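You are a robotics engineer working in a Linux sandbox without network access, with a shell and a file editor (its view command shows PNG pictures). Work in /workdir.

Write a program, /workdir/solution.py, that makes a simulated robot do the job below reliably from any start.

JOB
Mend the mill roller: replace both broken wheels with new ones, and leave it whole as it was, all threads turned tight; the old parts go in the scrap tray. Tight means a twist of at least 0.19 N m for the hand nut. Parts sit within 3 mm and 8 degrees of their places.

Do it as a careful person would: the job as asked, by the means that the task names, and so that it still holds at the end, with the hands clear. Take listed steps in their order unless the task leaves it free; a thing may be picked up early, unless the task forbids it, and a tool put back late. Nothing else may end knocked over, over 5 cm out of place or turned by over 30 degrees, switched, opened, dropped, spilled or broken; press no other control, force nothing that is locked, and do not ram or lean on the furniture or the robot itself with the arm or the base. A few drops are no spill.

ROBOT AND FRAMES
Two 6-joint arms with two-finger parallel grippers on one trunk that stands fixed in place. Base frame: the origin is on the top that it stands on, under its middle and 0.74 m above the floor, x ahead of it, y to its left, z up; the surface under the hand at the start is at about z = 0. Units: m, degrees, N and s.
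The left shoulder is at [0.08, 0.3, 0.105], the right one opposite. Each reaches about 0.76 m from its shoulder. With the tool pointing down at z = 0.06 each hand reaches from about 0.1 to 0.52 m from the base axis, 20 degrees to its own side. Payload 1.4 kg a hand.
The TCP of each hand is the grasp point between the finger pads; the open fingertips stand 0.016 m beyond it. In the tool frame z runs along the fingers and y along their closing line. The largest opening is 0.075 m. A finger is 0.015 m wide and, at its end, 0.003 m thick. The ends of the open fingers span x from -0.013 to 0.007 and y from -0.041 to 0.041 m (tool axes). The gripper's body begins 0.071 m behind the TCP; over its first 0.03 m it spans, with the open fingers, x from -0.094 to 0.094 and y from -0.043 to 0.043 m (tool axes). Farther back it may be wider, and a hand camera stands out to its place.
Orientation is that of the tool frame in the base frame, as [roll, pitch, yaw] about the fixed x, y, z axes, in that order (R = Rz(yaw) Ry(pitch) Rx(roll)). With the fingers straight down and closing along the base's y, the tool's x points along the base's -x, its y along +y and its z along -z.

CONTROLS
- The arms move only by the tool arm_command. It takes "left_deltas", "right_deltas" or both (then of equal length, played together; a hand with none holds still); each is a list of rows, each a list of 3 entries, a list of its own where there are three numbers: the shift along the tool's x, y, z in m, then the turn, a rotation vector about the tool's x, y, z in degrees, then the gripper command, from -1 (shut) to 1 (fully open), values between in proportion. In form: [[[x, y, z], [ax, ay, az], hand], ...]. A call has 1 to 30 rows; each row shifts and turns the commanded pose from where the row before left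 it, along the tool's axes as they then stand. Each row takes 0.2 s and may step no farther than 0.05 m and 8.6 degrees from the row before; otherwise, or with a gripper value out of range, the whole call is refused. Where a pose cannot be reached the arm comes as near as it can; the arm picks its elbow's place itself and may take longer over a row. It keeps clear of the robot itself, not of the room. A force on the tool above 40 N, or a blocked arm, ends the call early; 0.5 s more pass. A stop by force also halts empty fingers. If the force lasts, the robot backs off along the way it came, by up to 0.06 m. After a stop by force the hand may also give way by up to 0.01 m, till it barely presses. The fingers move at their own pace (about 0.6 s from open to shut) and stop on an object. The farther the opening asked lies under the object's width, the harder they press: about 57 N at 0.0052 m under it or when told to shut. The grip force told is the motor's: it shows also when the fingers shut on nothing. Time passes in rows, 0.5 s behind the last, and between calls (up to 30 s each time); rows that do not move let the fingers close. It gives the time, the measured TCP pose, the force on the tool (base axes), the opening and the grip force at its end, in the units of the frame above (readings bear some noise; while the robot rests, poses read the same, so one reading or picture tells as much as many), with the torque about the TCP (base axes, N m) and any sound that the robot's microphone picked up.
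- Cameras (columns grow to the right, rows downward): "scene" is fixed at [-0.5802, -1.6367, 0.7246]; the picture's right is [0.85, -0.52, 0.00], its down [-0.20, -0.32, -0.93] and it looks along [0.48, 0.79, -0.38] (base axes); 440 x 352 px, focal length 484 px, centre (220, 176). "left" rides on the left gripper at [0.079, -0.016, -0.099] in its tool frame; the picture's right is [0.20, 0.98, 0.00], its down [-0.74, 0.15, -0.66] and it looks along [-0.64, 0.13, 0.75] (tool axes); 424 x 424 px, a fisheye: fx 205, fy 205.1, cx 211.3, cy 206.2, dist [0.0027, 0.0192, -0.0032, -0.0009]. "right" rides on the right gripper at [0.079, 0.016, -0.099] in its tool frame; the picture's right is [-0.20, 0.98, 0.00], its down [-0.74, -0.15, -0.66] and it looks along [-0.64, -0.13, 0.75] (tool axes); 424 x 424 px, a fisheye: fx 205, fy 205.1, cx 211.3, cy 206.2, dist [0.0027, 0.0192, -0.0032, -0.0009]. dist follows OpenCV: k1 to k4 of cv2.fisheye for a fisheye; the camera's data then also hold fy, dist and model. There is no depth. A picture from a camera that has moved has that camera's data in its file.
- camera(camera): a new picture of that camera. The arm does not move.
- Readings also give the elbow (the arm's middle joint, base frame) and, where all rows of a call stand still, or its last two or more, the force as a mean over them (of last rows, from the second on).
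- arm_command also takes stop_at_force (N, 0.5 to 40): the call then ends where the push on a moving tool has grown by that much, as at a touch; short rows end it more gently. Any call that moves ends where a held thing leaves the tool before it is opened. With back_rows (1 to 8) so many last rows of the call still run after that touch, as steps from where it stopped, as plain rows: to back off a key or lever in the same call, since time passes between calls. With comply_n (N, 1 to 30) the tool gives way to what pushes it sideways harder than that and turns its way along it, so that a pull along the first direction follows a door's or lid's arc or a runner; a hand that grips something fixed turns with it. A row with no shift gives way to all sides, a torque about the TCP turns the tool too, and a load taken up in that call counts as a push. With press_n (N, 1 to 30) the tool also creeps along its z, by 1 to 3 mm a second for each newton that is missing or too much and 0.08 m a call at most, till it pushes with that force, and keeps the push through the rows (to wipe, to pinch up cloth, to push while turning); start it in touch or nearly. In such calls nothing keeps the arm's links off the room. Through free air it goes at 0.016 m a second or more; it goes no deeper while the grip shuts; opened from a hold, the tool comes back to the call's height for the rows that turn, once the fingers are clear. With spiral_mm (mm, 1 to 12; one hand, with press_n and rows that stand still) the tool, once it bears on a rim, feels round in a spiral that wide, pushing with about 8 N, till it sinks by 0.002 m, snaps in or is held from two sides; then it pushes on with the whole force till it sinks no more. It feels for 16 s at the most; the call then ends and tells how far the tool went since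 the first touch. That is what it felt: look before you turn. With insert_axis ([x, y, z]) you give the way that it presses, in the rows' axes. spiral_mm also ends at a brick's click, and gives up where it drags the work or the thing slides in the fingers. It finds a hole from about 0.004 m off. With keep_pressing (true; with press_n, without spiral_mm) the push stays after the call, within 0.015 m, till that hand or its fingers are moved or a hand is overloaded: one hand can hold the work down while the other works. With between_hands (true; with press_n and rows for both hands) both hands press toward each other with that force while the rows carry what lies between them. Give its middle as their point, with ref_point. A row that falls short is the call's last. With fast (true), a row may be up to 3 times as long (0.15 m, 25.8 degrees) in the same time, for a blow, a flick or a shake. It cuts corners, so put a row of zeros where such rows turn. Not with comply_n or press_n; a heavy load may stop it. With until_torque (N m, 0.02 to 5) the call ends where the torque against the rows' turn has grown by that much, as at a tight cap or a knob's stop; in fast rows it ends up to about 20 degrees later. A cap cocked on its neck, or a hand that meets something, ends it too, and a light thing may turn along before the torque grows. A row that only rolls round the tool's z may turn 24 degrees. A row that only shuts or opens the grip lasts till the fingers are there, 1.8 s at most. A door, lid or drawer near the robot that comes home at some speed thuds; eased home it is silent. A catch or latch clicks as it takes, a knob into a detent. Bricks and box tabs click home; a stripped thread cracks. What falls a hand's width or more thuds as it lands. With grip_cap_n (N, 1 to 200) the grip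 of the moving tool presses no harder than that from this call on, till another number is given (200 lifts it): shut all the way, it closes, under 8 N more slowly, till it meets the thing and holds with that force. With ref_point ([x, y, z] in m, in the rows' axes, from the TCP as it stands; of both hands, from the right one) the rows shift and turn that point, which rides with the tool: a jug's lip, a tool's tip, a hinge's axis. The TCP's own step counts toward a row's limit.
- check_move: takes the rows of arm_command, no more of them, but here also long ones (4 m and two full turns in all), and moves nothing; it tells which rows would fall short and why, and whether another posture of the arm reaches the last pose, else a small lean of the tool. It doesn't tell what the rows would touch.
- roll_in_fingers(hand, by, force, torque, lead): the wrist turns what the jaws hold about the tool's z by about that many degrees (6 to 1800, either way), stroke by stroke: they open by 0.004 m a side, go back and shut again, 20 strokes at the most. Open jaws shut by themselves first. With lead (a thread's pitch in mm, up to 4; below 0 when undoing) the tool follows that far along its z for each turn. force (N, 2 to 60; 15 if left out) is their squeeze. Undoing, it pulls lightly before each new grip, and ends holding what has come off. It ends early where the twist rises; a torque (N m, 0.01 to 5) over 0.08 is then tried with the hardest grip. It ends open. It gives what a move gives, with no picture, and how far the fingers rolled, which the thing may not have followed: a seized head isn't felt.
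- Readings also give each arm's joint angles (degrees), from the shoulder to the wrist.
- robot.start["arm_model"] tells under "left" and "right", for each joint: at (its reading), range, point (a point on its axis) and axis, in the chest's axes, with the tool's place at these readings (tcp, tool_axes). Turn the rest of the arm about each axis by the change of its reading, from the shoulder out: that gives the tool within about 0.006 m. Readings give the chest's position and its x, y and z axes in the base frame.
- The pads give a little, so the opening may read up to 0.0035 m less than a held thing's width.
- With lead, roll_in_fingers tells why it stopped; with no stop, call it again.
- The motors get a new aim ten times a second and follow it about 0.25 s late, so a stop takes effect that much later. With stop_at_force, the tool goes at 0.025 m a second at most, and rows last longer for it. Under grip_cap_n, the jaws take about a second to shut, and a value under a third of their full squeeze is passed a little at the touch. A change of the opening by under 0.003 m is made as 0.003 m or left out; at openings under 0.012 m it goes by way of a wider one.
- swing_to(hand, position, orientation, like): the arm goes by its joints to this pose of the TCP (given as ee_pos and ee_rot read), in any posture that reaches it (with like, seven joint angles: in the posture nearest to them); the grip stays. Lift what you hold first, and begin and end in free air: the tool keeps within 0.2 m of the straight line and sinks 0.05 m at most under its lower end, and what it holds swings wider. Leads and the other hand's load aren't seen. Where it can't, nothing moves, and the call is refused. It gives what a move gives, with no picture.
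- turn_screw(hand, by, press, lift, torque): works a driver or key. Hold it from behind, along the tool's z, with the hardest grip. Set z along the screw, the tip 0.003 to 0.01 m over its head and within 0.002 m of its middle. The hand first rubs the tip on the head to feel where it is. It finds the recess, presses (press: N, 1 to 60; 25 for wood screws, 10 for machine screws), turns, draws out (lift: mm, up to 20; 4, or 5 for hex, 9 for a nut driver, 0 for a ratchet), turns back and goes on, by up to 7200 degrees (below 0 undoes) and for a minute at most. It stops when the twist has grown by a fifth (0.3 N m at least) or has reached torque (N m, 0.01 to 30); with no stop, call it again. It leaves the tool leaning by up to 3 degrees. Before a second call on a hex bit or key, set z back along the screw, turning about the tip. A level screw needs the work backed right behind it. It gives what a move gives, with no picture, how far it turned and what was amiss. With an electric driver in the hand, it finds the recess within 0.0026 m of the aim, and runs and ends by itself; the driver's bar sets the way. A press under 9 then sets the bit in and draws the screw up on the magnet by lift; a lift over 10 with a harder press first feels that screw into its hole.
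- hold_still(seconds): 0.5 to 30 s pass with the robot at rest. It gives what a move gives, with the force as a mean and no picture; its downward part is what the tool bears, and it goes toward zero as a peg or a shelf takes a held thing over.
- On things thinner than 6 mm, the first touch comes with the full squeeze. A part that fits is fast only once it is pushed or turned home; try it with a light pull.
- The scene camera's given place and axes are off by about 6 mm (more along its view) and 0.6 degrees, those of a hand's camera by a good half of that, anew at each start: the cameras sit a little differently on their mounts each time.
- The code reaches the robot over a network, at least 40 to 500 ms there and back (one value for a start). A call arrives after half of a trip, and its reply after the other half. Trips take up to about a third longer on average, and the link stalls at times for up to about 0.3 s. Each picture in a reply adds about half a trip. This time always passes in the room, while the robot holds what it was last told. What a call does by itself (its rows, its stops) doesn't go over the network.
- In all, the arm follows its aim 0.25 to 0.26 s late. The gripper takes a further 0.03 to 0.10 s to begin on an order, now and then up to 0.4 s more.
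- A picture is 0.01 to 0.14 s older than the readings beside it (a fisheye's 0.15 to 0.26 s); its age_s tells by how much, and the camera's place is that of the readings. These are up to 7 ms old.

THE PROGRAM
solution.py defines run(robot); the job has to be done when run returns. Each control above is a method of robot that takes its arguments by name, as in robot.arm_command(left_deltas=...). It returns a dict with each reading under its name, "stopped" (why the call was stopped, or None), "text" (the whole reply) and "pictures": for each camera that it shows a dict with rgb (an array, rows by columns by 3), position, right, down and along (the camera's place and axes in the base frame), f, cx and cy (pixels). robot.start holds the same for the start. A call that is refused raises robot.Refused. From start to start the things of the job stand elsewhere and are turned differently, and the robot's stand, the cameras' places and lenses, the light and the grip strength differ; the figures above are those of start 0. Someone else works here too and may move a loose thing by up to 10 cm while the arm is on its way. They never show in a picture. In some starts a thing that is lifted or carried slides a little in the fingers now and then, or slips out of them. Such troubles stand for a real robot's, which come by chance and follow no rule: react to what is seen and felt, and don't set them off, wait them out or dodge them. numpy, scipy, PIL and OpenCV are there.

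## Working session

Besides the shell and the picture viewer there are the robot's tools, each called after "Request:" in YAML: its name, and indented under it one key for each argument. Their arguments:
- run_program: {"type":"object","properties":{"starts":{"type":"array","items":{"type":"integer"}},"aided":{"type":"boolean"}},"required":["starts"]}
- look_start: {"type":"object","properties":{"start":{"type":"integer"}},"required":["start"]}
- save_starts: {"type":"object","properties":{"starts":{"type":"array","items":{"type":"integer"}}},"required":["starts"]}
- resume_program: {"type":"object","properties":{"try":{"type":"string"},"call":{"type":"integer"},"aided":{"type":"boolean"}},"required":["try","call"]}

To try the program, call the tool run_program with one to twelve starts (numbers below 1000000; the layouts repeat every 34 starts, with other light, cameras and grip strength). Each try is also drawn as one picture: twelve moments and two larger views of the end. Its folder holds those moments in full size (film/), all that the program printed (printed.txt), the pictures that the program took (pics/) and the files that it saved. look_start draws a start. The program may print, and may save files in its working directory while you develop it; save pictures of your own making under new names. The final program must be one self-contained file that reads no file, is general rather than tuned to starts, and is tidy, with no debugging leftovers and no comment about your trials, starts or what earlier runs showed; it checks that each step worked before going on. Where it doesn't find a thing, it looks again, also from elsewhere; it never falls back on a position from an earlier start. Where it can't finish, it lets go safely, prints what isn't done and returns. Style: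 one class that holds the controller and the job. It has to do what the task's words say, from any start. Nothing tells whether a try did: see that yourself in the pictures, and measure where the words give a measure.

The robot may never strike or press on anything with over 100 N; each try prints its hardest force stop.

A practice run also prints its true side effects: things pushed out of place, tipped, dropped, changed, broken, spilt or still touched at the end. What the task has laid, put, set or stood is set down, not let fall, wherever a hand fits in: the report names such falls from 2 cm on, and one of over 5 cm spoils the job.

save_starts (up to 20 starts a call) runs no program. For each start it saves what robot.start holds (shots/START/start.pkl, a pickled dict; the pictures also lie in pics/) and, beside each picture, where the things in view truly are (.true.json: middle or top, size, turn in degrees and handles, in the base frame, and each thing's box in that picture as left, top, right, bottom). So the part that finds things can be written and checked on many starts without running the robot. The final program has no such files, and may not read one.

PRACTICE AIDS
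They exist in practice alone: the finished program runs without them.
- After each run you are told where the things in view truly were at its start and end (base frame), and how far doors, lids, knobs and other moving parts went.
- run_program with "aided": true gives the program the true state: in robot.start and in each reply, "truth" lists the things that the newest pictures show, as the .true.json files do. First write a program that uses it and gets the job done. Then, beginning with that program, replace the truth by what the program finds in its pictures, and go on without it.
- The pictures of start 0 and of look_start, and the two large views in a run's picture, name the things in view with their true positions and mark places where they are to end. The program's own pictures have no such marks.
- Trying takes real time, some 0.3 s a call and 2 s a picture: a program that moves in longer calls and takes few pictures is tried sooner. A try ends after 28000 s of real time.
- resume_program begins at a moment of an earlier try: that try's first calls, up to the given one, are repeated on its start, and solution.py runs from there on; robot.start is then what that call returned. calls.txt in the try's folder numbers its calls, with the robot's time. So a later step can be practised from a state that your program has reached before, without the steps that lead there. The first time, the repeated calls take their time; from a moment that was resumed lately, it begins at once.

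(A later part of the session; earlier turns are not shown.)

```bash
cd /workdir && cat src/c_models.py src/e_motion.py dev/harness.py dev/lib.py dev/x1.py
```

```text
# ---------------------------------------------------------------- outlines of the things

BRIGHTER = np.array([0.65, 0.6, 0.3])
LESS_GREEN = np.array([1.0, -0.7, 0.0])
LESS_BLUE = np.array([0.6, 0.2, -0.8])
LESS_PALE = np.array([0.1, -0.2, -0.95])
LESS_YELLOW = np.array([-0.3, -0.45, 0.85])
ANY_CHANGE = np.zeros(3)

PLATE = (0.07, 0.055, 0.012)
FLANGE = (0.036, 0.016)
BORE = 0.0166
WHEEL = SimpleNamespace(height=0.017, disc=0.008, hub=0.016, tooth=[(21, -19), (26, -8), (29, -1), (29, 5), (21, 8)])
SPACER = SimpleNamespace(height=0.0098, radius=0.015)
GEAR = SimpleNamespace(height=0.015, disc=0.01, tooth=[(25, -5), (28, -2), (28, 2), (25, 5)])
NUT = SimpleNamespace(mean_radius=0.0212, wave=0.00267, lobes=(0.0157, 0.0261))


def ring(radius, count):
    angles = np.linspace(0, 2 * np.pi, count, endpoint=False)
    radial = np.stack([np.cos(angles), np.sin(angles), 0 * angles], 1)
    return radius * radial, np.cross(UP, radial)


def polyline(corners, counts, margin=0.1):
    """Points and tangents along the stretches between consecutive corners."""
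    points, tangents = [], []
    for a, b, count in zip(corners[:-1], corners[1:], counts):
        shares = np.linspace(margin, 1 - margin, count) if count > 1 else np.full(count, 0.5)
        points.append(a + shares[:, None] * (b - a))
        tangents.append(np.tile((b - a) / np.linalg.norm(b - a), (count, 1)))
    return np.concatenate(points), np.concatenate(tangents)


def rectangle(half_x, half_y, count, margin=0.1):
    corners = np.array([[1, -1, 0], [1, 1, 0], [-1, 1, 0], [-1, -1, 0], [1, -1, 0]]) * [half_x, half_y, 0]
    return polyline(corners, [count] * 4, margin)


def facing(eye, points, tangents):
    """Whether the wall under a counter-clockwise contour is turned toward the eye."""
    return ((eye - points) * np.cross(tangents, UP)).sum(1) > 0


def silhouette(eye, points, tangents, bottom, top):
    """The outline of an upright prism: its foot where it faces the eye, else its top."""
    return points + np.where(facing(eye, points, tangents), bottom, top)[:, None] * UP


def behind(eye, points, radius, bottom, top, centre=(0.0, 0.0)):
    """Whether an upright cylinder stands between the eye and each point."""
    start, way = points[:, :2] - centre, eye - points
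    rise = np.where(np.abs(way[:, 2]) < 1e-6, 1e-6, way[:, 2])
    ends = np.sort(np.clip((np.array([[bottom], [top]]) - points[:, 2]) / rise, 0, 1), axis=0)
    nearest = np.clip(-(start * way[:, :2]).sum(1) / ((way[:, :2] ** 2).sum(1) + 1e-12), *ends)
    return (ends[1] > ends[0]) & (np.linalg.norm(start + nearest[:, None] * way[:, :2], axis=1) < radius)


def finger_outline(eye, gap):
    groups = []
    for side in (-1, 1):
        points, tangents = polyline((FINGER + [0, gap / 2, 0]) * [1, side, 1], (16, 2, 1, 7, 12))
        groups.append(edges(points, -side * tangents, BRIGHTER, points[:, 2] > -0.032 - (points[:, 0] > 0)))
    return joined(*groups)


def stand_outline(eye, pile_top):
    """The base plate and the green flange on it."""
    points, tangents = rectangle(*PLATE[:2], 24, 0.04)
    points = silhouette(eye, points, tangents, 0, PLATE[2])
    plate = edges(points, tangents, BRIGHTER, ~behind(eye, points, 0.031, 0.02, pile_top), "plate")
    points, tangents = ring(FLANGE[0], 48)
    points = silhouette(eye, points, tangents, PLATE[2], FLANGE[1])
    return joined(plate, edges(points, tangents, LESS_GREEN, ~behind(eye, points, 0.031, 0.02, pile_top), "flange"))


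def nut_outline(eye):
    """The five-lobed knob, with its foot at the origin and a lobe along x."""
    angles = np.linspace(0, 2 * np.pi, 80, endpoint=False)
    points = ring(1.0, 80)[0] * (NUT.mean_radius + NUT.wave * np.cos(5 * angles))[:, None]
    tangents = np.roll(points, -1, 0) - np.roll(points, 1, 0)
    tangents /= np.linalg.norm(tangents, axis=1, keepdims=True)
    on_near_side = ((eye - points)[:, :2] * points[:, :2]).sum(1) > 0
    return edges(silhouette(eye, points, tangents, *NUT.lobes), tangents, LESS_BLUE,
                 facing(eye, points, tangents) == on_near_side, "nut")


def toothed(tooth, count, samples):
    """The contour of count teeth, each given by its corners as (radius in mm, angle)."""
    corners = [about_z(angle + 360 * k / count)[:, 0] * radius * MM for k in range(count) for radius, angle in tooth]
    return polyline(np.array(corners + corners[:1]), samples * count, 0.25)


def bore_outline(height, contrast):
    points, tangents = rectangle(BORE / 2, BORE / 2, 7, 0.15)
    return edges(points + height * UP, -tangents, contrast, tag="bore")


def wheel_outline(eye, contrast=LESS_PALE):
    """The top faces of a crusher wheel; its shiny sides take the colour of the table."""
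    points, tangents = toothed(WHEEL.tooth, 8, [2, 2, 1, 3, 3])
    points = points + WHEEL.disc * UP
    teeth = edges(points, tangents, contrast, ~behind(eye, points, WHEEL.hub + MM, 0, WHEEL.height), "rim")
    points, tangents = ring(WHEEL.hub, 40)
    near = facing(eye, 1.6 * points, tangents)
    return joined(teeth, bore_outline(WHEEL.height, contrast),
                  edges(points + WHEEL.height * UP, tangents, contrast, near, "hub"),
                  edges(points + WHEEL.disc * UP, tangents, -contrast, near, "hub"))


def spacer_outline(eye):
    points, tangents = ring(SPACER.radius, 48)
    return joined(edges(silhouette(eye, points, tangents, 0, SPACER.height), tangents, LESS_YELLOW, tag="rim"),
                  bore_outline(SPACER.height, LESS_YELLOW))


def gear_outline(eye):
    points, tangents = toothed(GEAR.tooth, 20, [1, 1, 1, 1])
    on_near_side = ((eye - points)[:, :2] * points[:, :2]).sum(1) > 0
    outer = facing(eye, points, tangents) == on_near_side
    return joined(edges(silhouette(eye, points, tangents, 0, GEAR.disc), tangents, BRIGHTER, outer, "rim"),
                  bore_outline(GEAR.height, LESS_BLUE))


def placed(outline, pose):
    """The outline function of a thing that stands at this pose."""
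    def moved(eye):
        local = outline(pose[1].T @ (eye - pose[0]))
        local.points, local.tangents = pose[0] + local.points @ pose[1].T, local.tangents @ pose[1].T
        return local
    return moved
class RollerRepair:
    """Drives one arm at a time (self.hand) in true poses, and does the job with it."""

    def __init__(self, robot):
        self.robot = robot
        self.readings = robot.start
        self.arms = {}
        for self.hand in HANDS:
            mount = compose(invert(self.reading()), camera_pose(robot.start["pictures"][self.hand]))
            self.arms[self.hand] = SimpleNamespace(gap=FULL_GAP, mount=mount, error=0 * ERROR_SPREAD)

    # ------------------------------------------------------------ motion

    @property
    def arm(self):
        return self.arms[self.hand]

    def read(self, name):
        return np.array(self.readings[f"{self.hand}_{name}"])

    def reading(self):
        return self.read("ee_pos"), Rotation.from_euler("xyz", self.read("ee_rot"), degrees=True).as_matrix()

    def tool(self):
        """The tool's true pose, as far as the calibration knows it."""
        return true_tool(self.hand, joint_angles(self.hand, self.reading()), self.arm.error)

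    def margin(self, pose):
        """Degrees left to the nearest joint limit at this pose."""
        q = motor_angles(self.hand, pose, self.arm.error)
        return -99.0 if q is None else min((q - JOINT_MIN).min(), (JOINT_MAX - q).min())

    def send(self, steps, **options):
        """Plays (shift, turn) steps with the present opening; tells why they were stopped, if so."""
        grip = float(np.clip(2 * self.arm.gap / FULL_GAP - 1, -1, 1))
        rows = [[list(map(float, shift)), list(map(float, spin)), grip] for shift, spin in steps]
        for first in range(0, len(rows), 30):
            self.readings = self.robot.arm_command(**{f"{self.hand}_deltas": rows[first:first + 30]}, **options)
            if self.readings["stopped"]:
                return self.readings["stopped"]
        return None

    def move(self, *poses, stride=0.03, rest=0, **options):
        """Moves along straight stretches through the poses, then stands still for rest rows."""
        steps, start, before = [], self.tool(), self.reading()
        for goal in poses:
            distance, angle = apart(start, goal)
            count = max(1, math.ceil(max(distance / stride, angle / 7.5)))
            for i in range(1, count + 1):
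                q = motor_angles(self.hand, between(start, goal, i / count), self.arm.error)
                if q is None:
                    raise RuntimeError("a pose is out of reach")
                after = arm_chain(self.hand, q)[3]
                shift, spin = compose(invert(before), after)
                steps.append((shift, turn_vector(spin)))
                before = after
            start = goal
        return self.send(steps + [STILL] * rest, **options)

    def settle(self, pose, tolerance=0.4 * MM, tries=4):
        """Takes out what friction and sag leave between the tool and the pose."""
        for _ in range(tries):
            distance, angle = apart(self.tool(), pose)
            if distance < tolerance and angle < tolerance / MM:
                break
            self.move(pose, rest=1)

    def fingers(self, gap, force=200):
        self.arm.gap = gap
        self.send([STILL] * 2, grip_cap_n=force)
        return float(self.read("finger_gap"))

    # ------------------------------------------------------------ seeing

    def look(self):
        picture = self.robot.camera(camera=self.hand)["pictures"][self.hand]
        q = joint_angles(self.hand, compose(camera_pose(picture), invert(self.arm.mount)))
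        return SimpleNamespace(hand=self.hand, q=q, mount=self.arm.mount, gap=float(self.read("finger_gap")),
                               rgb=np.asarray(picture["rgb"], np.uint8), dist=np.array(picture["dist"]),
                               centre=np.array([picture["cx"], picture["cy"]]),
                               focal=np.array([picture["f"], picture["fy"]]))



# ---- dev harness
import pickle, os, time
np.set_printoptions(precision=2, suppress=True, linewidth=170)


class Logged:
    def __init__(s, robot, n=0):
        s.r, s.start, s.Refused, s.n, s.log = robot, robot.start, robot.Refused, n, [dict(robot.start)]

    def __getattr__(s, name):
        def f(**k):
            r = getattr(s.r, name)(**k)
            s.n += 1
            d = dict(r); d['call'] = (name, k); d['n'] = s.n
            s.log.append(d)
            return r
        return f


def things(d):
    T = d['truth']
    return T['things'] if isinstance(T, dict) else T


def checkpoint(job, name):
    d = {k: v for k, v in job.__dict__.items() if k != 'robot'}
    pickle.dump((job.robot.n, d), open(f'ck_{name}.pkl', 'wb'))
    print('ck', name, job.robot.n)


def restore(robot, path):
    n, d = pickle.load(open(path, 'rb'))
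    job = RollerRepair.__new__(RollerRepair)
    job.__dict__.update(d)
    job.robot = Logged(robot, n)
    job.robot.log[0] = dict(job.readings)
    return job


def dump(job, **extra):
    pickle.dump(job.robot.log, open('log.pkl', 'wb'))
    pickle.dump(extra, open('extra.pkl', 'wb'))
    checkpoint(job, 'end')


def tell(job, tag=''):
    p, R = job.tool()
    print(tag, 'p', p / MM, 'F', job.read('force'), 'T', job.read('ft_torque'), 'gap %.1f' % (job.read('finger_gap') / MM),
          'g', job.read('grasp_force'), job.readings['stopped'] or '', job.readings.get('sound', '') or '')
import glob,pickle,sys
for _f in sorted(glob.glob('/workdir/src/[abc]_*.py')): exec(open(_f).read())
from mont import load,shots,montage
np.set_printoptions(precision=4,suppress=True,linewidth=170)
def rp(d,h): return np.array(d[h+'_ee_pos']),Rotation.from_euler('xyz',d[h+'_ee_rot'],degrees=True).as_matrix()
def cp(p): return np.array(p['position']),Rotation.from_matrix(np.stack([p['right'],p['down'],p['along']],1)).as_matrix()
def mkview(log,d,h,p):
    mount=compose(invert(rp(log[0],h)),cp(log[0]['pictures'][h]))
    v=SimpleNamespace(rgb=np.asarray(p['rgb'],np.float32),dist=np.array(p['dist']),centre=np.array([p['cx'],p['cy']]),focal=np.array([p['f'],p['fy']]),hand=h,gap=d[h+'_finger_gap'],mount=mount,d=d)
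    v.q=joint_angles(h,compose(cp(p),invert(mount)))
    yy,xx=np.mgrid[:424,:424]; v.lens=(np.hypot(xx-211.5,yy-211.5)<222)&(xx>3)&(yy>3)&(xx<420)&(yy<420)
    return v
def camera(v,e): return compose(true_tool(v.hand,v.q,e),nudged(v.mount,np.r_[v.mount[1].T@e[11:14],e[14:17]]))
def truth(d):
    T=d['truth']; return T['things'] if isinstance(T,dict) else T
def gam(im,g=0.6): return (255*(np.clip(im,0,255)/255.)**g).astype(np.uint8)
def overlay(v,cam,m,scale=4,half=60,g=0.7,centre=None):
    uv=pixels(v,cam,m.points); c=(uv.mean(0) if centre is None else np.array(centre)).astype(int); x0,y0=np.clip(c-half,0,424-2*half)
    im=cv2.resize(gam(v.rgb[y0:y0+2*half,x0:x0+2*half],g),None,fx=scale,fy=scale,interpolation=cv2.INTER_CUBIC)
    e=misfit(v,cam,m) if hasattr(m,'uv') else np.zeros(len(uv)); W=m.weights if hasattr(m,'uv') else np.ones(len(uv))
    for p,a,w in zip(uv,e,W):
        q=(p-[x0,y0]+.5)*scale-.5; cv2.circle(im,tuple(np.rint(q).astype(int).tolist()),1,(255,255,0) if w==0 else (0,255,255) if abs(a)<.7 else (255,0,0),-1)
    return im
def virt(v,cam,target,half,n=400,up=(0,0,1),g=0.7):
    z=np.array(target)-cam[0]; z/=np.linalg.norm(z); x=np.cross(z,up); x/=np.linalg.norm(x); y=np.cross(z,x)
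    a=(np.arange(n)-n/2+0.5)*2*half/n
    uv=pixels(v,cam,np.array(target)+a[None,:,None]*x+a[:,None,None]*y).astype(np.float32)
    return gam(cv2.remap(v.rgb,uv[...,0],uv[...,1],cv2.INTER_CUBIC),g)
def ortho(v,cam,c,half,n=400,g=0.7):
    a=(np.arange(n)-n/2+0.5)*2*half/n
    uv=pixels(v,cam,np.array(c)+a[None,:,None]*[1,0,0]+a[:,None,None]*[0,-1,0]).astype(np.float32)
    return gam(cv2.remap(v.rgb,uv[...,0],uv[...,1],cv2.INTER_CUBIC),g)
_y,_x=np.mgrid[:424,:424]; LENS=(np.hypot(_x-211.5,_y-211.5)<222)&(_x>3)&(_y>3)&(_x<420)&(_y<420)
def ck(run,name='end'): return SimpleNamespace(**pickle.load(open(glob.glob(f'/workdir/runs/{run}*/ck_{name}.pkl')[0],'rb'))[1])
def extra(run): return pickle.load(open(glob.glob(f'/workdir/runs/{run}*/extra.pkl')[0],'rb'))
def shapefit(sights,x0,sp,reaches=(4,3,2,2)):
    """sights: (view, cam(x), outline(eye,x)); outline may change with x; keeps the sample count fixed by using index masks"""
    from scipy.optimize import least_squares
    x=np.array(x0,float); sp=np.array(sp,float)
    for re in reaches:
        M=[]
        for v,cam,o in sights:
            eye=cam(x)[0]; ol=o(eye,x); idx=np.arange(len(ol.points)); ol2=SimpleNamespace(**vars(ol)); ol2.tags=idx
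            m=match_edges(v,cam(x),ol2,re,LENS); M.append((m,eye,len(idx)))
        def res(y):
            out=[]
            for (v,cam,o),(m,eye,n) in zip(sights,M):
                ol=o(eye,y); P=ol.points[m.tags] if len(ol.points)==n else m.points
                out.append(((pixels(v,cam(y),P)-m.uv)*m.normals).sum(1)*np.sqrt(m.weights))
            return np.r_[np.concatenate(out),0.3*(y-x0)/sp]
        r=least_squares(res,x,loss='cauchy',f_scale=0.2*re,x_scale=sp,diff_step=None); x=r.x
    e=res(x)[:-len(x)]
    return x,np.median(np.abs(e)),(np.abs(e)<.5).mean(),[m for m,_,_ in M]
def calib(job):
    from scipy.optimize import least_squares
    T=things(job.robot.start); st=[t for t in T if t['name']=='broken wheel'][0]
    S=(np.array(st['centre'])*[1,1,0],about_z(st['yaw'])); job.S=S
    job.hand=h='right' if S[0][1]<0 else 'left'
    B=FOOT[h]; az=bearing(S[0]-B); r0=np.linalg.norm(S[0]-B); job.az=az
    def at(da,dr,z,lean,roll): return B+about_z(az+da)@[r0+dr,0,z],about_z(az+da)@about_y(-lean)@about_z(roll)@POINT_DOWN
    p,R=job.tool()
    job.move((p+[0,0,0.11],attitude(0,22)),at(0,0,0.25,24,0))
    V=[]
    for a in [(0,0,0.215,17,0),(0,0,0.215,19,45),(0,0,0.215,22,70),(0,0,0.215,19,-45),(0,0,0.215,22,-70),(0,-0.05,0.25,35,0),(25,-0.06,0.225,27,0),(-25,-0.06,0.225,27,0),(0,0.03,0.215,15,0)]:
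        job.move(at(*a),rest=2); V.append(job.look())
    lens=LENS
    v=SimpleNamespace(**vars(V[0])); v.rgb=np.median([a.rgb for a in V],0)
    D=grid(np.arange(-9,9.1),np.arange(-9,9.1),np.arange(-18,18.1,3))@v.mount[1].T
    e=np.zeros(21); e[11:14]=D[edge_scores(v,v.mount,finger_outline(None,0.075),-MM*D,lens).argmax()]
    f=fit_edges([(v,lambda x:true_mount(v,np.r_[np.zeros(11),x]),lambda eye:finger_outline(eye,0.075),lens)],e[MOUNT],ERROR_SPREAD[MOUNT],(3,2,2),np.zeros(6)); e[MOUNT]=f.x
    print('mount',f.x,f.share); mv=v
    v=V[0]; o=stand_outline(compose(invert(S),true_camera(v,e))[0],0.18); best=(-9,)
    for yaw in range(-6,7,3):
        Sy=(S[0],S[1]@about_z(yaw)); D=MM*grid(np.arange(-45,46,3),np.arange(-45,46,3),np.arange(-20,21,10))
        sc=edge_scores(v,compose(invert(Sy),true_camera(v,e)),o,D,lens,1.5)
        if sc.max()>best[0]: best=(sc.max(),compose(Sy,(D[sc.argmax()],np.eye(3))))
    want=compose(S,compose(invert(best[1]),true_camera(v,e)))
    sp=ERROR_SPREAD.copy(); sp[11:14]=0.5; pr=e.copy()
    e=least_squares(lambda x:np.r_[(true_camera(v,x)[0]-want[0])/2e-3,turn_vector(true_camera(v,x)[1]@want[1].T)/.5,(x-pr)/sp],e).x
    sights=lambda Vs:[(v,(lambda x,v=v:compose(invert(S),true_camera(v,x))),lambda eye:stand_outline(eye,0.18),lens) for v in Vs]
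    fs=[(mv,lambda x:true_mount(mv,x),lambda eye:finger_outline(eye,0.075),lens)]
    for Vs,re in ((V[:1],(5,3)),([V[i] for i in (0,1,3,8)],(6,4,3)),(V,(6,4,2))):
        f=fit_edges(sights(Vs)+fs,e,sp,re,pr); e=f.x
    print('plate',e,f.share)
    ny=[t for t in T if t['name']=='hand nut'][0]['yaw']-st['yaw']-90; job.ny=ny+st['yaw']
    nut=placed(nut_outline,(0.1485*UP,about_z(ny)))
    ss=[(v,c,lambda eye:joined(stand_outline(eye,0.18),nut(eye)),u) for v,c,o,u in sights(V)]
    f=fit_edges(ss+fs,e,sp,(7,5,3,2),pr); e=f.x
    print('nut',e,f.shares); job.arm.error=e

_y,_x=np.mgrid[:424,:424]; LENS=(np.hypot(_x-211.5,_y-211.5)<222)&(_x>3)&(_y>3)&(_x<420)&(_y<420)
```

```bash
cd /workdir && cat dev/x5.py dev/x6.py dev/x7.py dev/m1.py dev/mont.py dev/sh.py summ.py; ls runs shots
```

```text
def grasp(c,z,heading,lean):
    R=attitude(heading,lean); return np.r_[c[:2],z]-R@[0,0,TIP],R
def press(job,n,rows=8,**k):
    ax=job.tool()[1].T@-UP
    job.send([STILL]*rows,press_n=n,insert_axis=ax.tolist(),**k)
def run(robot):
    job=restore(robot,'/workdir/runs/011_start1/ck_end.pkl'); V=[]; job.readings=robot.start; job.robot.n=471; job.arm.gap=0.075
    def see(t): v=job.look(); v.tag=t; v.tool=job.tool(); V.append(v)
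    try:
        S=job.S; az=job.az
        def mount(c,yaw,zg,seat,name,width,off=(0,0,0),bias=0):
            a=bearing(c-FOOT['right']); hd=a+bias+wrap(yaw+(az+90)-a-bias,90); g=grasp(c,zg,hd,15)
            job.fingers(0.075)
            job.move(shifted(job.tool(),(0.19-job.tool()[0][2])*UP),(np.r_[g[0][:2],0.19],attitude(a+bias/2,20)),rest=2); see(name+' 200')
            for z,r in ((0.1,0),(0.05,0),(0.025,0)):
                job.move(swung(shifted(g,z*UP),c,r),rest=2); see(name+' near')
            job.fingers(min(0.075,width+0.016)); job.move(g,rest=1); job.settle(g); see(name+' ready')
            job.fingers(0,40); tell(job,name+' shut'); see(name+' held')
            if job.read('finger_gap')<0.02: raise RuntimeError('empty')
            job.move(shifted(g,0.05*UP),rest=2); see(name+' up')
            t=swung(shifted(grasp(S[0],0.168+zg,az,15),MM*np.r_[off[:2],0]),S[0],off[2])
            job.move(shifted(g,0.13*UP),(np.r_[g[0][:2],0.2],attitude(a+bias/2,20)),shifted(t,0.005*UP),rest=2); job.settle(t); see(name+' over')
            t1=shifted(t,-0.016*UP); job.move(t1,rest=1,stride=0.01); job.settle(t1); see(name+' stud'); tell(job,' stud')
            for i in range(5):
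                job.move(shifted(job.tool(),-0.002*UP),rest=2); tell(job,' step')
                if job.read('mean force')[2]>12: break
            see(name+' in')
            if job.read('mean force')[2]>8:
                press(job,8,4,spiral_mm=3); tell(job,' spiral'); print(job.readings['text'][-300:]); see(name+' spiral')
            goal=t[0][2]-0.168+seat+0.004
            while job.tool()[0][2]>goal+0.001:
                job.move(shifted(job.tool(),-min(0.02,job.tool()[0][2]-goal)*UP),rest=2,stride=0.01); tell(job,' down')
                if job.read('mean force')[2]>15: break
            press(job,4); tell(job,' seated %.1f'%((goal-0.004)/MM)); see(name+' seated')
            job.fingers(float(job.read('finger_gap'))+0.014); job.move(shifted(job.tool(),(0.205-job.tool()[0][2])*UP),rest=2); see(name+' done')
            checkpoint(job,name)
        mount(np.array([0.083,-0.079,0]),171,0.0115,0.080,'w1',0.031,bias=-30)
        mount(np.array([0.239,-0.087,0]),-72,0.004,0.0965,'s1',0.03,(1.5,0,0))
        mount(np.array([0.301,-0.008,0]),81,0.0115,0.1065,'w2',0.031,(0,0,5))
    finally:
        dump(job,V=V)
def grasp(c,z,heading,lean):
    R=attitude(heading,lean); return np.r_[c[:2],z]-R@[0,0,TIP],R
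def press(job,n,rows=8,**k):
    ax=job.tool()[1].T@-UP
    job.send([STILL]*rows,press_n=n,insert_axis=ax.tolist(),**k)
def run(robot):
    job=restore(robot,'/workdir/runs/013_start1/ck_end.pkl'); V=[]
    def see(t): v=job.look(); v.tag=t; v.tool=job.tool(); V.append(v)
    try:
        S=job.S; az=job.az
        def mount(c,yaw,zg,seat,name,width,off=(0,0,0),bias=0):
            a=bearing(c-FOOT['right']); hd=a+bias+wrap(yaw+(az+90)-a-bias,90); g=grasp(c,zg,hd,15)
            job.fingers(0.075)
            job.move(shifted(job.tool(),(0.19-job.tool()[0][2])*UP),(np.r_[g[0][:2],0.19],attitude(a+bias/2,20)),rest=2); see(name+' 200')
            for z,r in ((0.1,0),(0.05,0),(0.025,0)):
                job.move(swung(shifted(g,z*UP),c,r),rest=2); see(name+' near')
            job.fingers(min(0.075,width+0.016)); job.move(g,rest=1); job.settle(g); see(name+' ready')
            job.fingers(0,40); tell(job,name+' shut'); see(name+' held')
            if job.read('finger_gap')<0.02: raise RuntimeError('empty')
            job.move(shifted(g,0.05*UP),rest=2); see(name+' up')
            t=swung(shifted(grasp(S[0],0.168+zg,az,15),MM*np.r_[off[:2],0]),S[0],off[2])
            job.move(shifted(g,0.13*UP),(np.r_[g[0][:2],0.2],attitude(a+bias/2,20)),shifted(t,0.005*UP),rest=2); job.settle(t); see(name+' over')
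            t1=shifted(t,-0.016*UP); job.move(t1,rest=1,stride=0.01); job.settle(t1); see(name+' stud'); tell(job,' stud')
            for i in range(5):
                job.move(shifted(job.tool(),-0.002*UP),rest=2); 
                if job.read('mean force')[2]>12: break
            see(name+' in')
            if job.read('mean force')[2]>8:
                press(job,8,4,spiral_mm=3); tell(job,' spiral'); print(job.readings['text'][-300:]); see(name+' spiral')
            goal=t[0][2]-0.168+seat+0.004
            while job.tool()[0][2]>goal+0.001:
                job.move(shifted(job.tool(),-min(0.02,job.tool()[0][2]-goal)*UP),rest=2,stride=0.01)
                if job.read('mean force')[2]>15: break
            press(job,4); tell(job,' seated %.1f'%((goal-0.004)/MM)); see(name+' seated')
            job.fingers(float(job.read('finger_gap'))+0.014); job.move(shifted(job.tool(),(0.205-job.tool()[0][2])*UP),rest=2); see(name+' done')
            checkpoint(job,name)
        mount(np.array([0.355,-0.259,0]),-113,0.004,0.123,'s2',0.03)
        # nut first out of the way of the gear's grasp
        mount(np.array([0.335,-0.351,0]),-120,0.004,0.133,'g',0.056,bias=10)
        c=np.array([0.2786,-0.3473,0]); a=bearing(c-FOOT['right']); hd=a+wrap(80-a,72); print(a,hd)
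        g=(c+[0,0,0.0205],attitude(hd,15)); job.fingers(0.066)
        job.move(shifted(g,0.18*UP),shifted(g,0.05*UP),rest=2); see('nut near'); job.move(g,rest=1); job.settle(g); job.fingers(0,40); tell(job,'nut shut'); see('nut held')
        G=lambda phi,z: swung((S[0]+[0,0,z+0.0205],attitude(az,15)),S[0],phi)
        job.move(shifted(g,0.18*UP),G(45,0.172),rest=2); job.settle(G(45,0.17)); see('nut over')
        job.move(G(45,0.161),rest=1); job.settle(G(45,0.161)); tell(job,'above'); checkpoint(job,'above')
        press(job,4); tell(job,'touch'); print((job.tool()[0][2]-0.0205)/MM); see('nut touch')
        for i in range(3):
            t=job.tool(); job.move(*[shifted(swung(t,S[0],-a),-0.0007*UP) for a in (7.5,15,22.5,30)],rest=2); tell(job,'turn')
            job.move(shifted(job.tool(),0.003*UP),rest=2); tell(job,' pull'); 
            job.move(shifted(job.tool(),-0.001*UP),rest=2); press(job,4); tell(job,' touch')
        see('nut turned')
    finally:
        dump(job,V=V)
def run(robot):
    job=restore(robot,'/workdir/runs/015_start1/ck_end.pkl'); V=[]
    def see(t): v=job.look(); v.tag=t; v.tool=job.tool(); V.append(v)
    try:
        S=job.S; az=job.az; z=0.1495
        job.fingers(0.062)
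        def G(phi,z): return swung((S[0]+[0,0,z+0.0195],attitude(az,15)),S[0],phi)
        phi=-82.3
        for i in range(25):
            top=phi+144
            if top>70: top-=72
            if top>50: top-=0
            job.move(*[G(a,z) for a in np.linspace(phi,top,20)[1:]],rest=1); job.settle(G(top,z),0.8*MM,1)
            g=job.fingers(0,30); t0=job.tool(); n=10; span=72
            st=job.move(*[shifted(swung(t0,S[0],-a),-a/360*0.0015*UP) for a in np.linspace(0,span,n+1)[1:]],until_torque=0.2)
            t1=job.tool(); done=-wrap(bearing(t1[1][:,0])-bearing(t0[1][:,0])); z-=done/360*0.0015; phi=wrap(bearing(-t1[1][:,0])-az)
            tell(job,'%d from %.0f by %.1f z %.1f'%(i,top,done,z/MM))
            if st: break
            job.fingers(0.062)
        see('stopped'); checkpoint(job,'stop')
        job.fingers(0,200)
        for i in range(24):
            job.move(swung(job.tool(),S[0],-4),rest=2); print('%.1f'%wrap(bearing(-job.tool()[1][:,0])-az),job.read('ft_torque'),[l for l in job.readings['text'].split('\n') if 'sound' in l or 'heard' in l or 'crack' in l])
            if job.margin(job.tool())<1: break
    finally:
        dump(job,V=V)
from lib import *
import lib
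J=ck('011'); e=J.arms['right'].error; S=J.S
A={r:extra(r)['V'] for r in ('011','012','013','014')}
def onT(r,i,c,yaw): v=A[r][i]; return v,compose(invert((np.array(c),about_z(yaw))),true_camera(v,e))
def over(r,i,z,yaw=-90): return onT(r,i,[0.225,-0.2,z],yaw)
kind=sys.argv[1]
if kind=='wheel':
    L=[onT('012',i,[0.083,-0.079,0],171) for i in (2,3,4)]+[onT('013',i,[0.083,-0.079,0],171) for i in (1,2,3,4,5)]+[onT('013',i,[0.301,-0.008,0],81) for i in (25,26,27,28,29)]+[over('013',7,0.168),over('013',31,0.168,-85)]
    x0=np.r_[16,16.6,8,17,np.ravel(WHEEL.tooth)]; sp=np.r_[1,1,1,0.3,[1,3]*5]
    def setp(x): WHEEL.hub=x[0]*MM; lib.BORE=x[1]*MM; WHEEL.disc=x[2]*MM; WHEEL.height=x[3]*MM; WHEEL.tooth=x[4:14].reshape(5,2)
    fn=wheel_outline
elif kind=='spacer':
    L=[onT('013',i,[0.239,-0.087,0],-72) for i in (13,14,15,16,17)]+[onT('014',i,[0.355,-0.259,0],-113) for i in (1,2,3,4,5)]+[over('013',19,0.168),over('014',7,0.168)]
    x0=np.r_[15,16.6,9.8]; sp=np.r_[1,1,1]
    def setp(x): SPACER.radius=x[0]*MM; lib.BORE=x[1]*MM; SPACER.height=x[2]*MM
    fn=spacer_outline
else:
    L=[onT('014',i,[0.335,-0.351,0],-120) for i in (13,14,15,16,17)]+[over('014',19,0.168),over('011',6,0.133),over('011',7,0.133),over('011',8,0.133),over('011',9,0.133)]
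    x0=np.r_[16.6,10,15,np.ravel(GEAR.tooth)]; sp=np.r_[1,1,0.3,[1,3]*4]
    def setp(x): lib.BORE=x[0]*MM; GEAR.disc=x[1]*MM; GEAR.height=x[2]*MM; GEAR.tooth=x[3:11].reshape(4,2)
    fn=gear_outline
x=x0.copy(); U=[open_mask(v,e) for v,c in L]; C=[c for v,c in L]
def mv(c,y): return compose(invert((MM*y[:3],turn(y[3:]))),c)
for it in range(5):
    setp(x); M=[]; JJ=[];RR=[]
    for k,(v,_) in enumerate(L):
        if it==0:
            D=MM*grid(np.arange(-5,5.1,0.7),np.arange(-5,5.1,0.7),[0]); C[k]=mv(C[k],np.r_[D[edge_scores(v,C[k],fn(C[k][0]),D,U[k]).argmax()]/MM,0,0,0])
        c=C[k]; f=fit_edges([(v,lambda y:mv(c,y),fn,U[k])],np.zeros(6),[2,2,1,.5,.5,3],(3,2) if it==0 else (2,)); C[k]=c=mv(c,f.x)
        ol=fn(c[0]); n=len(ol.points); tg=ol.tags; ol.tags=np.arange(n); m=match_edges(v,c,ol,2,U[k]); M.append(m); r=misfit(v,c,m); w=np.sqrt(m.weights/(1+(r/.4)**2))
        Jp=np.stack([(misfit(v,mv(c,d*1e-3),m)-r)/1e-3 for d in np.eye(6)],1)*w[:,None]; Js=[]
        for d in np.eye(len(x)):
            setp(x+d*1e-4); P=fn(c[0]).points; Js.append((((pixels(v,c,P[m.tags])-m.uv)*m.normals).sum(1)-r)/1e-4*w)
        setp(x); Js=np.stack(Js,1)
        Q=np.eye(len(r))-Jp@np.linalg.inv(Jp.T@Jp+np.diag(0.1/np.array([2,2,1,.5,.5,3])**2))@Jp.T
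        JJ.append(Js.T@Q@Js); RR.append(Js.T@Q@(r*w))
        if it==4: print(k,((compose(L[k][1],invert(c))[0])/MM).round(1),turn_vector(compose(L[k][1],invert(c))[1]).round(1),{a:round(float(b),2) for a,b in f.shares.items()},np.median(np.abs(r)).round(2))
    x=x-np.linalg.solve(sum(JJ)+np.diag(0.1/sp**2),sum(RR)+0.1*(x-x0)/sp**2)
print(x.round(2))
idx={'wheel':(0,4,5,7,11,13),'spacer':(0,1,3,4,8,10),'gear':(0,1,3,4,5,7)}[kind]
montage([overlay(L[k][0],C[k],M[k],4 if kind!='spacer' else 6,55 if kind!='spacer' else 36) for k in idx],3,f'../pics/{kind}.png')
import sys,pickle,numpy as np,cv2
def load(run):
    import glob
    return pickle.load(open((glob.glob(f'/workdir/runs/{run}/log.pkl') or glob.glob(f'/workdir/runs/{run}*/log.pkl'))[0],'rb'))
def shots(log):
    out=[]
    for i,d in enumerate(log):
        if 'right_ee_pos' in d: last=d
        if i>0:
            for k in d.get('pictures',{}): out.append((i,{**last,**d},k,d['pictures'][k]))
    return out
def montage(ims,cols,fn,scale=1):
    ims=[cv2.resize(np.ascontiguousarray(i),None,fx=scale,fy=scale,interpolation=cv2.INTER_CUBIC) if scale!=1 else i for i in ims]
    h=max(i.shape[0] for i in ims);w=max(i.shape[1] for i in ims); rows=(len(ims)+cols-1)//cols
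    W=np.zeros((rows*h,cols*w,3),np.uint8)
    for n,i in enumerate(ims): W[n//cols*h:n//cols*h+i.shape[0],n%cols*w:n%cols*w+i.shape[1]]=i
    cv2.imwrite(fn,W[:,:,::-1])
if __name__=='__main__':
    S=shots(load(sys.argv[1])); ims=[]
    for n,(i,d,k,p) in enumerate(S):
        im=np.array(p['rgb']).copy(); cv2.putText(im,f'{n}',(2,16),0,0.6,(255,255,0),2); ims.append(im)
    if len(sys.argv)>2: ims=[ims[int(a)] for a in sys.argv[2].split(',')]
    montage(ims,int(sys.argv[3]) if len(sys.argv)>3 else 4,'/workdir/pics/a.png',float(sys.argv[4]) if len(sys.argv)>4 else 1)
from lib import *
# sh.py RUN idx cols crop scale
V=extra(sys.argv[1])['V']
idx=range(len(V)) if len(sys.argv)<3 or sys.argv[2]=='-' else [int(a) for a in sys.argv[2].split(',')]
cols=int(sys.argv[3]) if len(sys.argv)>3 else 3
x0,y0,x1,y1=[int(a) for a in sys.argv[4].split(',')] if len(sys.argv)>4 else (0,0,424,424)
ims=[]
for i in idx:
    im=gam(V[i].rgb[y0:y1,x0:x1],0.75).copy(); cv2.putText(im,str(i),(2,12),0,0.4,(255,255,0),1); ims.append(im)
montage(ims,cols,'../pics/a.png',float(sys.argv[5]) if len(sys.argv)>5 else 1)
import json,glob,pickle,os
for s in list(range(35))+[41]:
    if not os.path.exists(f'shots/{s}/start.pkl'): continue
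    th={}
    for c in ['scene','left','right']:
        t=json.load(open(f'shots/{s}/pics/000_{c}.true.json'))
        for x in t['things']:
            k=(x['name'],str(x.get('centre',x.get('top'))))
            if k not in th: th[k]=x
    d=pickle.load(open(f'shots/{s}/start.pkl','rb'))
    T=list(th.values())
    st=[x for x in T if x['name']=='broken wheel']
    loose=[(x['centre'][:2],x['yaw']) for x in T if x['name']=='crusher wheel' and x['centre'][2]<0.02]
    g=lambda n:[(x['centre'][:2],x['yaw']) for x in T if x['name']==n]
    print(s,'R',d['right_ee_pos'][:2],'L',d['left_ee_pos'][:2],'stack',st[0]['centre'][:2] if st else None,st[0]['yaw'] if st else None,[x['centre'][2] for x in st],'new',loose,'tray',g('scrap tray'),'leaf',g('leaflet'),'hop',g('apple mill hopper'), set(x['name'] for x in T)-{'crusher wheel','broken wheel','spacer','drive gear','hand nut','scrap','scrap tray','leaflet','apple mill hopper'})
runs:
002_start1
004_start0
005_start0
006_start1
006_start17
006_start6
006_start9
007_start1
008_start1
009_start1
010_start1
011_start1
012_start1
013_start1
014_start1
015_start1
016_start1

shots:
0
1
10
1000
109
11
12
13
14
143
15
16
17
177
18
19
2
20
2001
21
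22
23
24
25
26
27
28
29
3
30
3002
31
32
33
34
36
4
4003
41
46
48
5
5004
51
54
56
58
6
6005
7006
8
8007
9
9008
```

```bash
cd /workdir && cat dev/x3.py dev/x4.py; python3 summ.py
```

```text
def run(robot):
    job=restore(robot,'/workdir/runs/009_start1/ck_end.pkl'); V=[]
    try:
        S=job.S; hd=36.0; z=0.168
        def G(phi,z): return swung((S[0]+about_z(hd)@[-0.006,0,z],attitude(hd,15)),S[0],phi)
        for i in range(60):
            job.move(*[G(a,z) for a in (18,0,-18,-39)],rest=1); job.settle(G(-39,z),0.8*MM,1)
            if i%5==0: V.append(job.look())
            g=job.fingers(0,30); t0=job.tool()
            job.move(*[swung(t0,S[0],a) for a in np.linspace(7.2,72,10)]); t1=job.tool(); T=job.read('ft_torque')[2]
            job.move(shifted(t1,0.005*UP),rest=2); t2=job.tool()
            print(i,'gap %.1f'%(g/MM),'z',np.array([t0[0][2],t1[0][2],t2[0][2]])/MM,'turn %.1f'%wrap(bearing(t1[1][:,0])-bearing(t0[1][:,0])),'T',T,job.read('mean force'),job.readings['stopped'] or '')
            if t2[0][2]-t1[0][2]>0.0035: V.append(job.look()); break
            job.move(shifted(t2,-0.005*UP))
            job.fingers(0.060)
    finally:
        dump(job,V=V)
def grasp(c,z,heading,lean):
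    R=attitude(heading,lean); return np.r_[c[:2],z]-R@[0,0,TIP],R
def press(job,n,rows=8,**k):
    ax=job.tool()[1].T@-UP
    job.send([STILL]*rows,press_n=n,insert_axis=ax.tolist(),**k)
def run(robot):
    job=restore(robot,'/workdir/runs/009_start1/ck_end.pkl'); V=[]; job.readings=robot.start; job.arm.gap=0; job.robot.n=252
    def see(t): v=job.look(); v.tag=t; v.tool=job.tool(); V.append(v)
    def polar(az,r,z=0): return FOOT['right']+about_z(az)@[r,0,z]
    try:
        S=job.S; az=job.az
        t=job.tool(); job.move(shifted(t,0.02*UP),rest=2); see('nut up')
        job.move((S[0]+[0,0,0.215],attitude(az,20)),rest=2); see('nut high')
        def park(c,zgrip,name,floor=0):
            a=bearing(c-FOOT['right']); g=grasp(c,zgrip+floor,a,15)
            job.move((np.r_[g[0][:2],0.21],attitude(a,20)),shifted(g,0.05*UP),shifted(g,0.006*UP),rest=2); tell(job,name); print('  want',g[0]/MM); see(name+' over table')
            press(job,4); tell(job,'  pressed'); print('  ',job.readings['text'].split('chest axes')[1][50:400])
            job.fingers(float(job.read('finger_gap'))+0.014); tell(job,'  open'); see(name+' laid')
            job.move(shifted(job.tool(),0.035*UP),rest=2); see(name+' laid 35')
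            job.fingers(0.075); job.move(shifted(g,0.09*UP),rest=2); see(name+' laid 90')
            job.move((np.r_[g[0][:2],0.21],attitude(a,20)))
        def take(z,width,name):
            g=grasp(S[0],z,az,15); top=shifted(g,(0.2-g[0][2])*UP)
            job.move(top,rest=2); job.settle(top); see(name+' on stack')
            for a in (-45,45): job.move(swung((top[0],attitude(az,20)),S[0],a),rest=2); see(name+' on stack side')
            job.move(top); job.fingers(min(0.075,width+0.02)); job.move(g,stride=0.015,rest=1); job.settle(g); see(name+' ready')
            job.fingers(0,40); tell(job,name+' shut'); see(name+' held')
            t=job.tool()
            while job.tool()[0][2]<0.172+(t[0][2]-z)+0.01:
                job.move(shifted(job.tool(),0.02*UP),stride=0.01,rest=2); tell(job,'  up')
            see(name+' lifted')
        park(polar(-12,0.22),0.005,'nut'); checkpoint(job,'nut')
        take(0.137,0.056,'gear'); park(polar(-10,0.30),0.004,'gear'); checkpoint(job,'gear')
        take(0.127,0.03,'sp1'); park(polar(8,0.30),0.004,'sp1'); checkpoint(job,'sp1')
        take(0.1175,0.031,'bw1'); park(np.array([0.19,-0.535,0]),0.0115,'bw1',0.004); checkpoint(job,'bw1')
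        take(0.1005,0.03,'sp2'); park(polar(50,0.28),0.004,'sp2'); checkpoint(job,'sp2')
        take(0.091,0.031,'bw2'); park(np.array([0.19,-0.465,0]),0.0115,'bw2',0.004); checkpoint(job,'bw2')
        for z,a,l in ((0.2,0,15),(0.2,-45,20),(0.2,45,20),(0.18,0,15),(0.15,0,15),(0.2,0,15)):
            job.move(swung((S[0]+[0,0,z],attitude(az,l)),S[0],a),rest=2); see('shaft')
    finally:
        dump(job,V=V)
0 R [0.3873, -0.2197] L [0.3075, 0.2974] stack [0.225, -0.2] -90.0 [0.088, 0.115] new [([0.328, -0.011], 100.0), ([0.242, -0.338], 6.0)] tray [([0.19, -0.5], -90.0)] leaf [([0.425, -0.56], -101.0)] hop [([0.5, 0.24], -82.0)] set()
1 R [0.3883, -0.2189] L [0.307, 0.2972] stack [0.225, -0.2] -90.0 [0.088, 0.115] new [([0.165, -0.046], 174.0), ([0.301, -0.008], 81.0)] tray [([0.19, -0.5], -90.0)] leaf [([0.406, -0.566], -86.0)] hop [([0.5, 0.24], -82.0)] set()
2 R [0.3982, -0.2974] L [0.3968, 0.2971] stack [0.194, 0.159] 45.0 [0.088, 0.115] new [([0.093, 0.054], -16.0), ([0.235, -0.048], 17.0)] tray [([0.431, 0.346], 45.0)] leaf [([0.248, 0.577], 30.0)] hop [] set()
3 R [0.3064, -0.2976] L [0.3061, 0.2978] stack [0.225, -0.2] -90.0 [0.088, 0.115] new [([0.104, -0.154], 36.0), ([0.174, -0.007], 112.0)] tray [([0.19, -0.5], -90.0)] leaf [([0.412, -0.419], -99.0)] hop [([0.5, 0.24], -82.0)] set()
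4 R [0.3991, -0.2971] L [0.3968, 0.2976] stack [0.225, -0.15] -90.0 [0.088, 0.115] new [([0.11, -0.088], -43.0), ([0.317, 0.017], -148.0)] tray [([0.19, -0.45], -90.0)] leaf [([0.499, -0.35], -97.0)] hop [([0.5, 0.29], -82.0)] set()
5 R [0.3995, -0.2968] L [0.3087, 0.2974] stack [0.225, -0.15] -90.0 [0.088, 0.115] new [([0.314, -0.021], 30.0), ([0.323, 0.073], 162.0)] tray [([0.19, -0.45], -90.0)] leaf [([0.514, -0.365], -90.0)] hop [([0.5, 0.29], -82.0)] set()
6 R [0.3895, -0.2189] L [0.3076, 0.2973] stack [0.225, -0.2] -90.0 [0.088, 0.115] new [([0.31, 0.032], 36.0), ([0.209, -0.031], 178.0)] tray [([0.19, -0.5], -90.0)] leaf [([0.451, -0.502], -111.0)] hop [([0.5, 0.24], -82.0)] set()
8 R [0.3876, -0.2195] L [0.3072, 0.2976] stack [0.225, -0.2] -90.0 [0.088, 0.115] new [([0.227, -0.082], -102.0), ([0.368, -0.108], -62.0)] tray [([0.19, -0.5], -90.0)] leaf [([0.479, -0.425], -107.0)] hop [([0.5, 0.24], -82.0)] set()
9 R [0.3894, -0.219] L [0.3071, 0.2974] stack [0.225, -0.2] -90.0 [0.088, 0.115] new [([0.118, -0.147], 56.0), ([0.184, 0.027], 29.0)] tray [([0.19, -0.5], -90.0)] leaf [([0.49, -0.498], -91.0)] hop [([0.5, 0.24], -82.0)] set()
10 R [0.3994, -0.2981] L [0.3077, 0.2975] stack [0.225, -0.15] -90.0 [0.088, 0.115] new [([0.118, -0.034], 76.0), ([0.199, 0.207], -132.0)] tray [([0.19, -0.45], -90.0)] leaf [([0.488, -0.463], -94.0)] hop [([0.5, 0.29], -82.0)] set()
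11 R [0.3895, -0.2191] L [0.3075, 0.2974] stack [0.225, -0.2] -90.0 [0.088, 0.115] new [([0.067, 0.118], -62.0), ([0.427, -0.098], -23.0)] tray [([0.19, -0.5], -90.0)] leaf [([0.435, -0.526], -111.0)] hop [([0.5, 0.24], -82.0)] set()
12 R [0.3974, -0.2974] L [0.3968, 0.2982] stack None None [] new [([0.407, 0.015], 116.0), ([0.263, 0.073], 9.0)] tray [([0.19, -0.45], -90.0)] leaf [([0.5, -0.28], -93.0)] hop [([0.5, 0.29], -82.0)] set()
13 R [0.3072, -0.2977] L [0.3068, 0.2979] stack [0.225, -0.15] -90.0 [0.088, 0.115] new [([0.218, -0.016], 90.0), ([0.275, 0.156], 74.0)] tray [([0.19, -0.45], -90.0)] leaf [([0.447, -0.473], -76.0)] hop [([0.5, 0.29], -82.0)] set()
14 R [0.3979, -0.2975] L [0.3986, 0.2971] stack [0.194, 0.159] 45.0 [0.088, 0.115] new [([0.185, 0.003], 86.0), ([0.101, 0.057], 89.0)] tray [([0.431, 0.346], 45.0)] leaf [([0.29, 0.573], 33.0)] hop [] set()
15 R [0.3885, -0.2191] L [0.307, 0.2973] stack [0.225, -0.2] -90.0 [0.088, 0.115] new [([0.173, -0.074], -34.0), ([0.326, 0.019], 35.0)] tray [([0.19, -0.5], -90.0)] leaf [([0.464, -0.431], -97.0)] hop [([0.5, 0.24], -82.0)] set()
16 R [0.3059, -0.2975] L [0.3074, 0.2976] stack [0.225, -0.2] -90.0 [0.088, 0.115] new [([0.154, -0.053], -32.0), ([0.123, -0.166], 18.0)] tray [([0.19, -0.5], -90.0)] leaf [([0.429, -0.423], -102.0)] hop [([0.5, 0.24], -82.0)] set()
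17 R [0.3985, -0.2972] L [0.3986, 0.2972] stack [0.194, 0.159] 45.0 [0.088, 0.115] new [([0.169, -0.071], -46.0), ([0.277, 0.035], 134.0)] tray [([0.431, 0.346], 45.0)] leaf [([0.247, 0.558], 29.0)] hop [] set()
18 R [0.3984, -0.2972] L [0.3068, 0.2971] stack [0.225, -0.2] -90.0 [0.088, 0.115] new [([0.134, -0.204], -57.0), ([0.27, -0.032], 5.0)] tray [([0.19, -0.5], -90.0)] leaf [([0.422, -0.556], -75.0)] hop [([0.5, 0.24], -82.0)] set()
19 R [0.3063, -0.2973] L [0.305, 0.297] stack [0.225, -0.2] -90.0 [0.088, 0.115] new [([0.312, -0.021], -42.0), ([0.176, 0.021], -148.0)] tray [([0.19, -0.5], -90.0)] leaf [([0.428, -0.457], -103.0)] hop [([0.5, 0.24], -82.0)] set()
20 R [0.3886, -0.2195] L [0.306, 0.2974] stack [0.225, -0.2] -90.0 [0.088] new [([0.371, 0.017], -169.0)] tray [([0.19, -0.5], -90.0)] leaf [([0.434, -0.521], -79.0)] hop [([0.5, 0.24], -82.0)] set()
21 R [0.3873, -0.2194] L [0.3072, 0.2973] stack [0.225, -0.2] -90.0 [0.088, 0.115] new [([0.382, -0.219], -63.0), ([0.239, 0.038], 154.0)] tray [([0.19, -0.5], -90.0)] leaf [([0.421, -0.571], -104.0)] hop [([0.5, 0.24], -82.0)] set()
22 R [0.3059, -0.2985] L [0.3074, 0.2971] stack [0.225, -0.2] -90.0 [0.088, 0.115] new [([0.321, -0.116], 5.0)] tray [([0.19, -0.5], -90.0)] leaf [([0.468, -0.483], -75.0)] hop [([0.5, 0.24], -82.0)] set()
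23 R [0.3894, -0.2195] L [0.3053, 0.297] stack [0.225, -0.2] -90.0 [0.088, 0.115] new [([0.134, 0.075], -143.0), ([0.292, -0.055], 37.0)] tray [([0.19, -0.5], -90.0)] leaf [([0.45, -0.42], -109.0)] hop [([0.5, 0.24], -82.0)] set()
24 R [0.3064, -0.2973] L [0.3077, 0.2973] stack [0.225, -0.15] -90.0 [0.088, 0.115] new [([0.242, 0.063], -17.0)] tray [([0.19, -0.45], -90.0)] leaf [([0.421, -0.439], -100.0)] hop [([0.5, 0.29], -82.0)] set()
25 R [0.3876, -0.2192] L [0.3071, 0.2971] stack [0.225, -0.2] -90.0 [0.088, 0.115] new [([0.186, -0.027], -81.0), ([0.266, 0.192], -172.0)] tray [([0.19, -0.5], -90.0)] leaf [([0.409, -0.495], -93.0)] hop [([0.5, 0.24], -82.0)] set()
26 R [0.3071, -0.2975] L [0.3063, 0.2969] stack [0.225, -0.2] -90.0 [0.088, 0.115] new [([0.152, 0.166], 4.0), ([0.111, -0.145], 100.0)] tray [([0.19, -0.5], -90.0)] leaf [([0.49, -0.318], -92.0)] hop [([0.5, 0.24], -82.0)] set()
27 R [0.3982, -0.2978] L [0.397, 0.2977] stack [0.225, -0.15] -90.0 [0.088, 0.115] new [([0.013, -0.12], 15.0), ([0.347, 0.052], -173.0)] tray [([0.19, -0.45], -90.0)] leaf [([0.506, -0.4], -85.0)] hop [([0.5, 0.29], -82.0)] set()
28 R [0.3073, -0.2974] L [0.3065, 0.2972] stack [0.225, -0.2] -90.0 [0.088, 0.115] new [([0.176, 0.016], -91.0), ([0.276, 0.044], 100.0)] tray [([0.19, -0.5], -90.0)] leaf [([0.429, -0.362], -81.0)] hop [([0.5, 0.24], -82.0)] set()
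29 R [0.3066, -0.2976] L [0.3073, 0.2978] stack [0.225, -0.2] -90.0 [0.088, 0.115] new [([0.146, 0.021], -130.0), ([0.407, -0.015], -122.0)] tray [([0.19, -0.5], -90.0)] leaf [([0.419, -0.384], -105.0)] hop [([0.5, 0.24], -82.0)] set()
30 R [0.3894, -0.2188] L [0.3083, 0.297] stack [0.225, -0.15] -90.0 [0.088, 0.115] new [([0.369, -0.048], 70.0), ([0.11, 0.112], 4.0)] tray [([0.19, -0.45], -90.0)] leaf [([0.428, -0.529], -83.0)] hop [([0.5, 0.29], -82.0)] set()
31 R [0.389, -0.2192] L [0.308, 0.2974] stack [0.225, -0.2] -90.0 [0.088, 0.115] new [([0.23, -0.049], 36.0), ([0.425, -0.025], 129.0)] tray [([0.19, -0.5], -90.0)] leaf [([0.426, -0.543], -95.0)] hop [([0.5, 0.24], -82.0)] set()
32 R [0.3884, -0.2192] L [0.3079, 0.2976] stack [0.225, -0.2] -90.0 [0.088, 0.115] new [([0.147, 0.189], -65.0), ([0.02, -0.107], 125.0)] tray [([0.19, -0.5], -90.0)] leaf [([0.478, -0.354], -103.0)] hop [([0.5, 0.24], -82.0)] set()
33 R [0.3063, -0.2971] L [0.3076, 0.2973] stack [0.225, -0.2] -90.0 [0.088, 0.115] new [([0.306, -0.077], 44.0), ([0.166, 0.012], 48.0)] tray [([0.19, -0.5], -90.0)] leaf [([0.446, -0.448], -89.0)] hop [([0.5, 0.24], -82.0)] set()
34 R [0.3875, -0.2198] L [0.3077, 0.2975] stack [0.225, -0.2] -90.0 [0.088, 0.115] new [([0.328, -0.011], 100.0), ([0.242, -0.338], 6.0)] tray [([0.19, -0.5], -90.0)] leaf [([0.425, -0.56], -101.0)] hop [([0.5, 0.24], -82.0)] set()
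41 R [0.399, -0.3] L [0.3994, 0.2972] stack [0.125, -0.2] -90.0 [0.088, 0.115] new [([0.174, 0.209], -49.0), ([0.069, -0.078], 1.0)] tray [([0.09, -0.5], -90.0)] leaf [([0.336, -0.543], -76.0)] hop [([0.398, 0.24], -82.0)] set()
```

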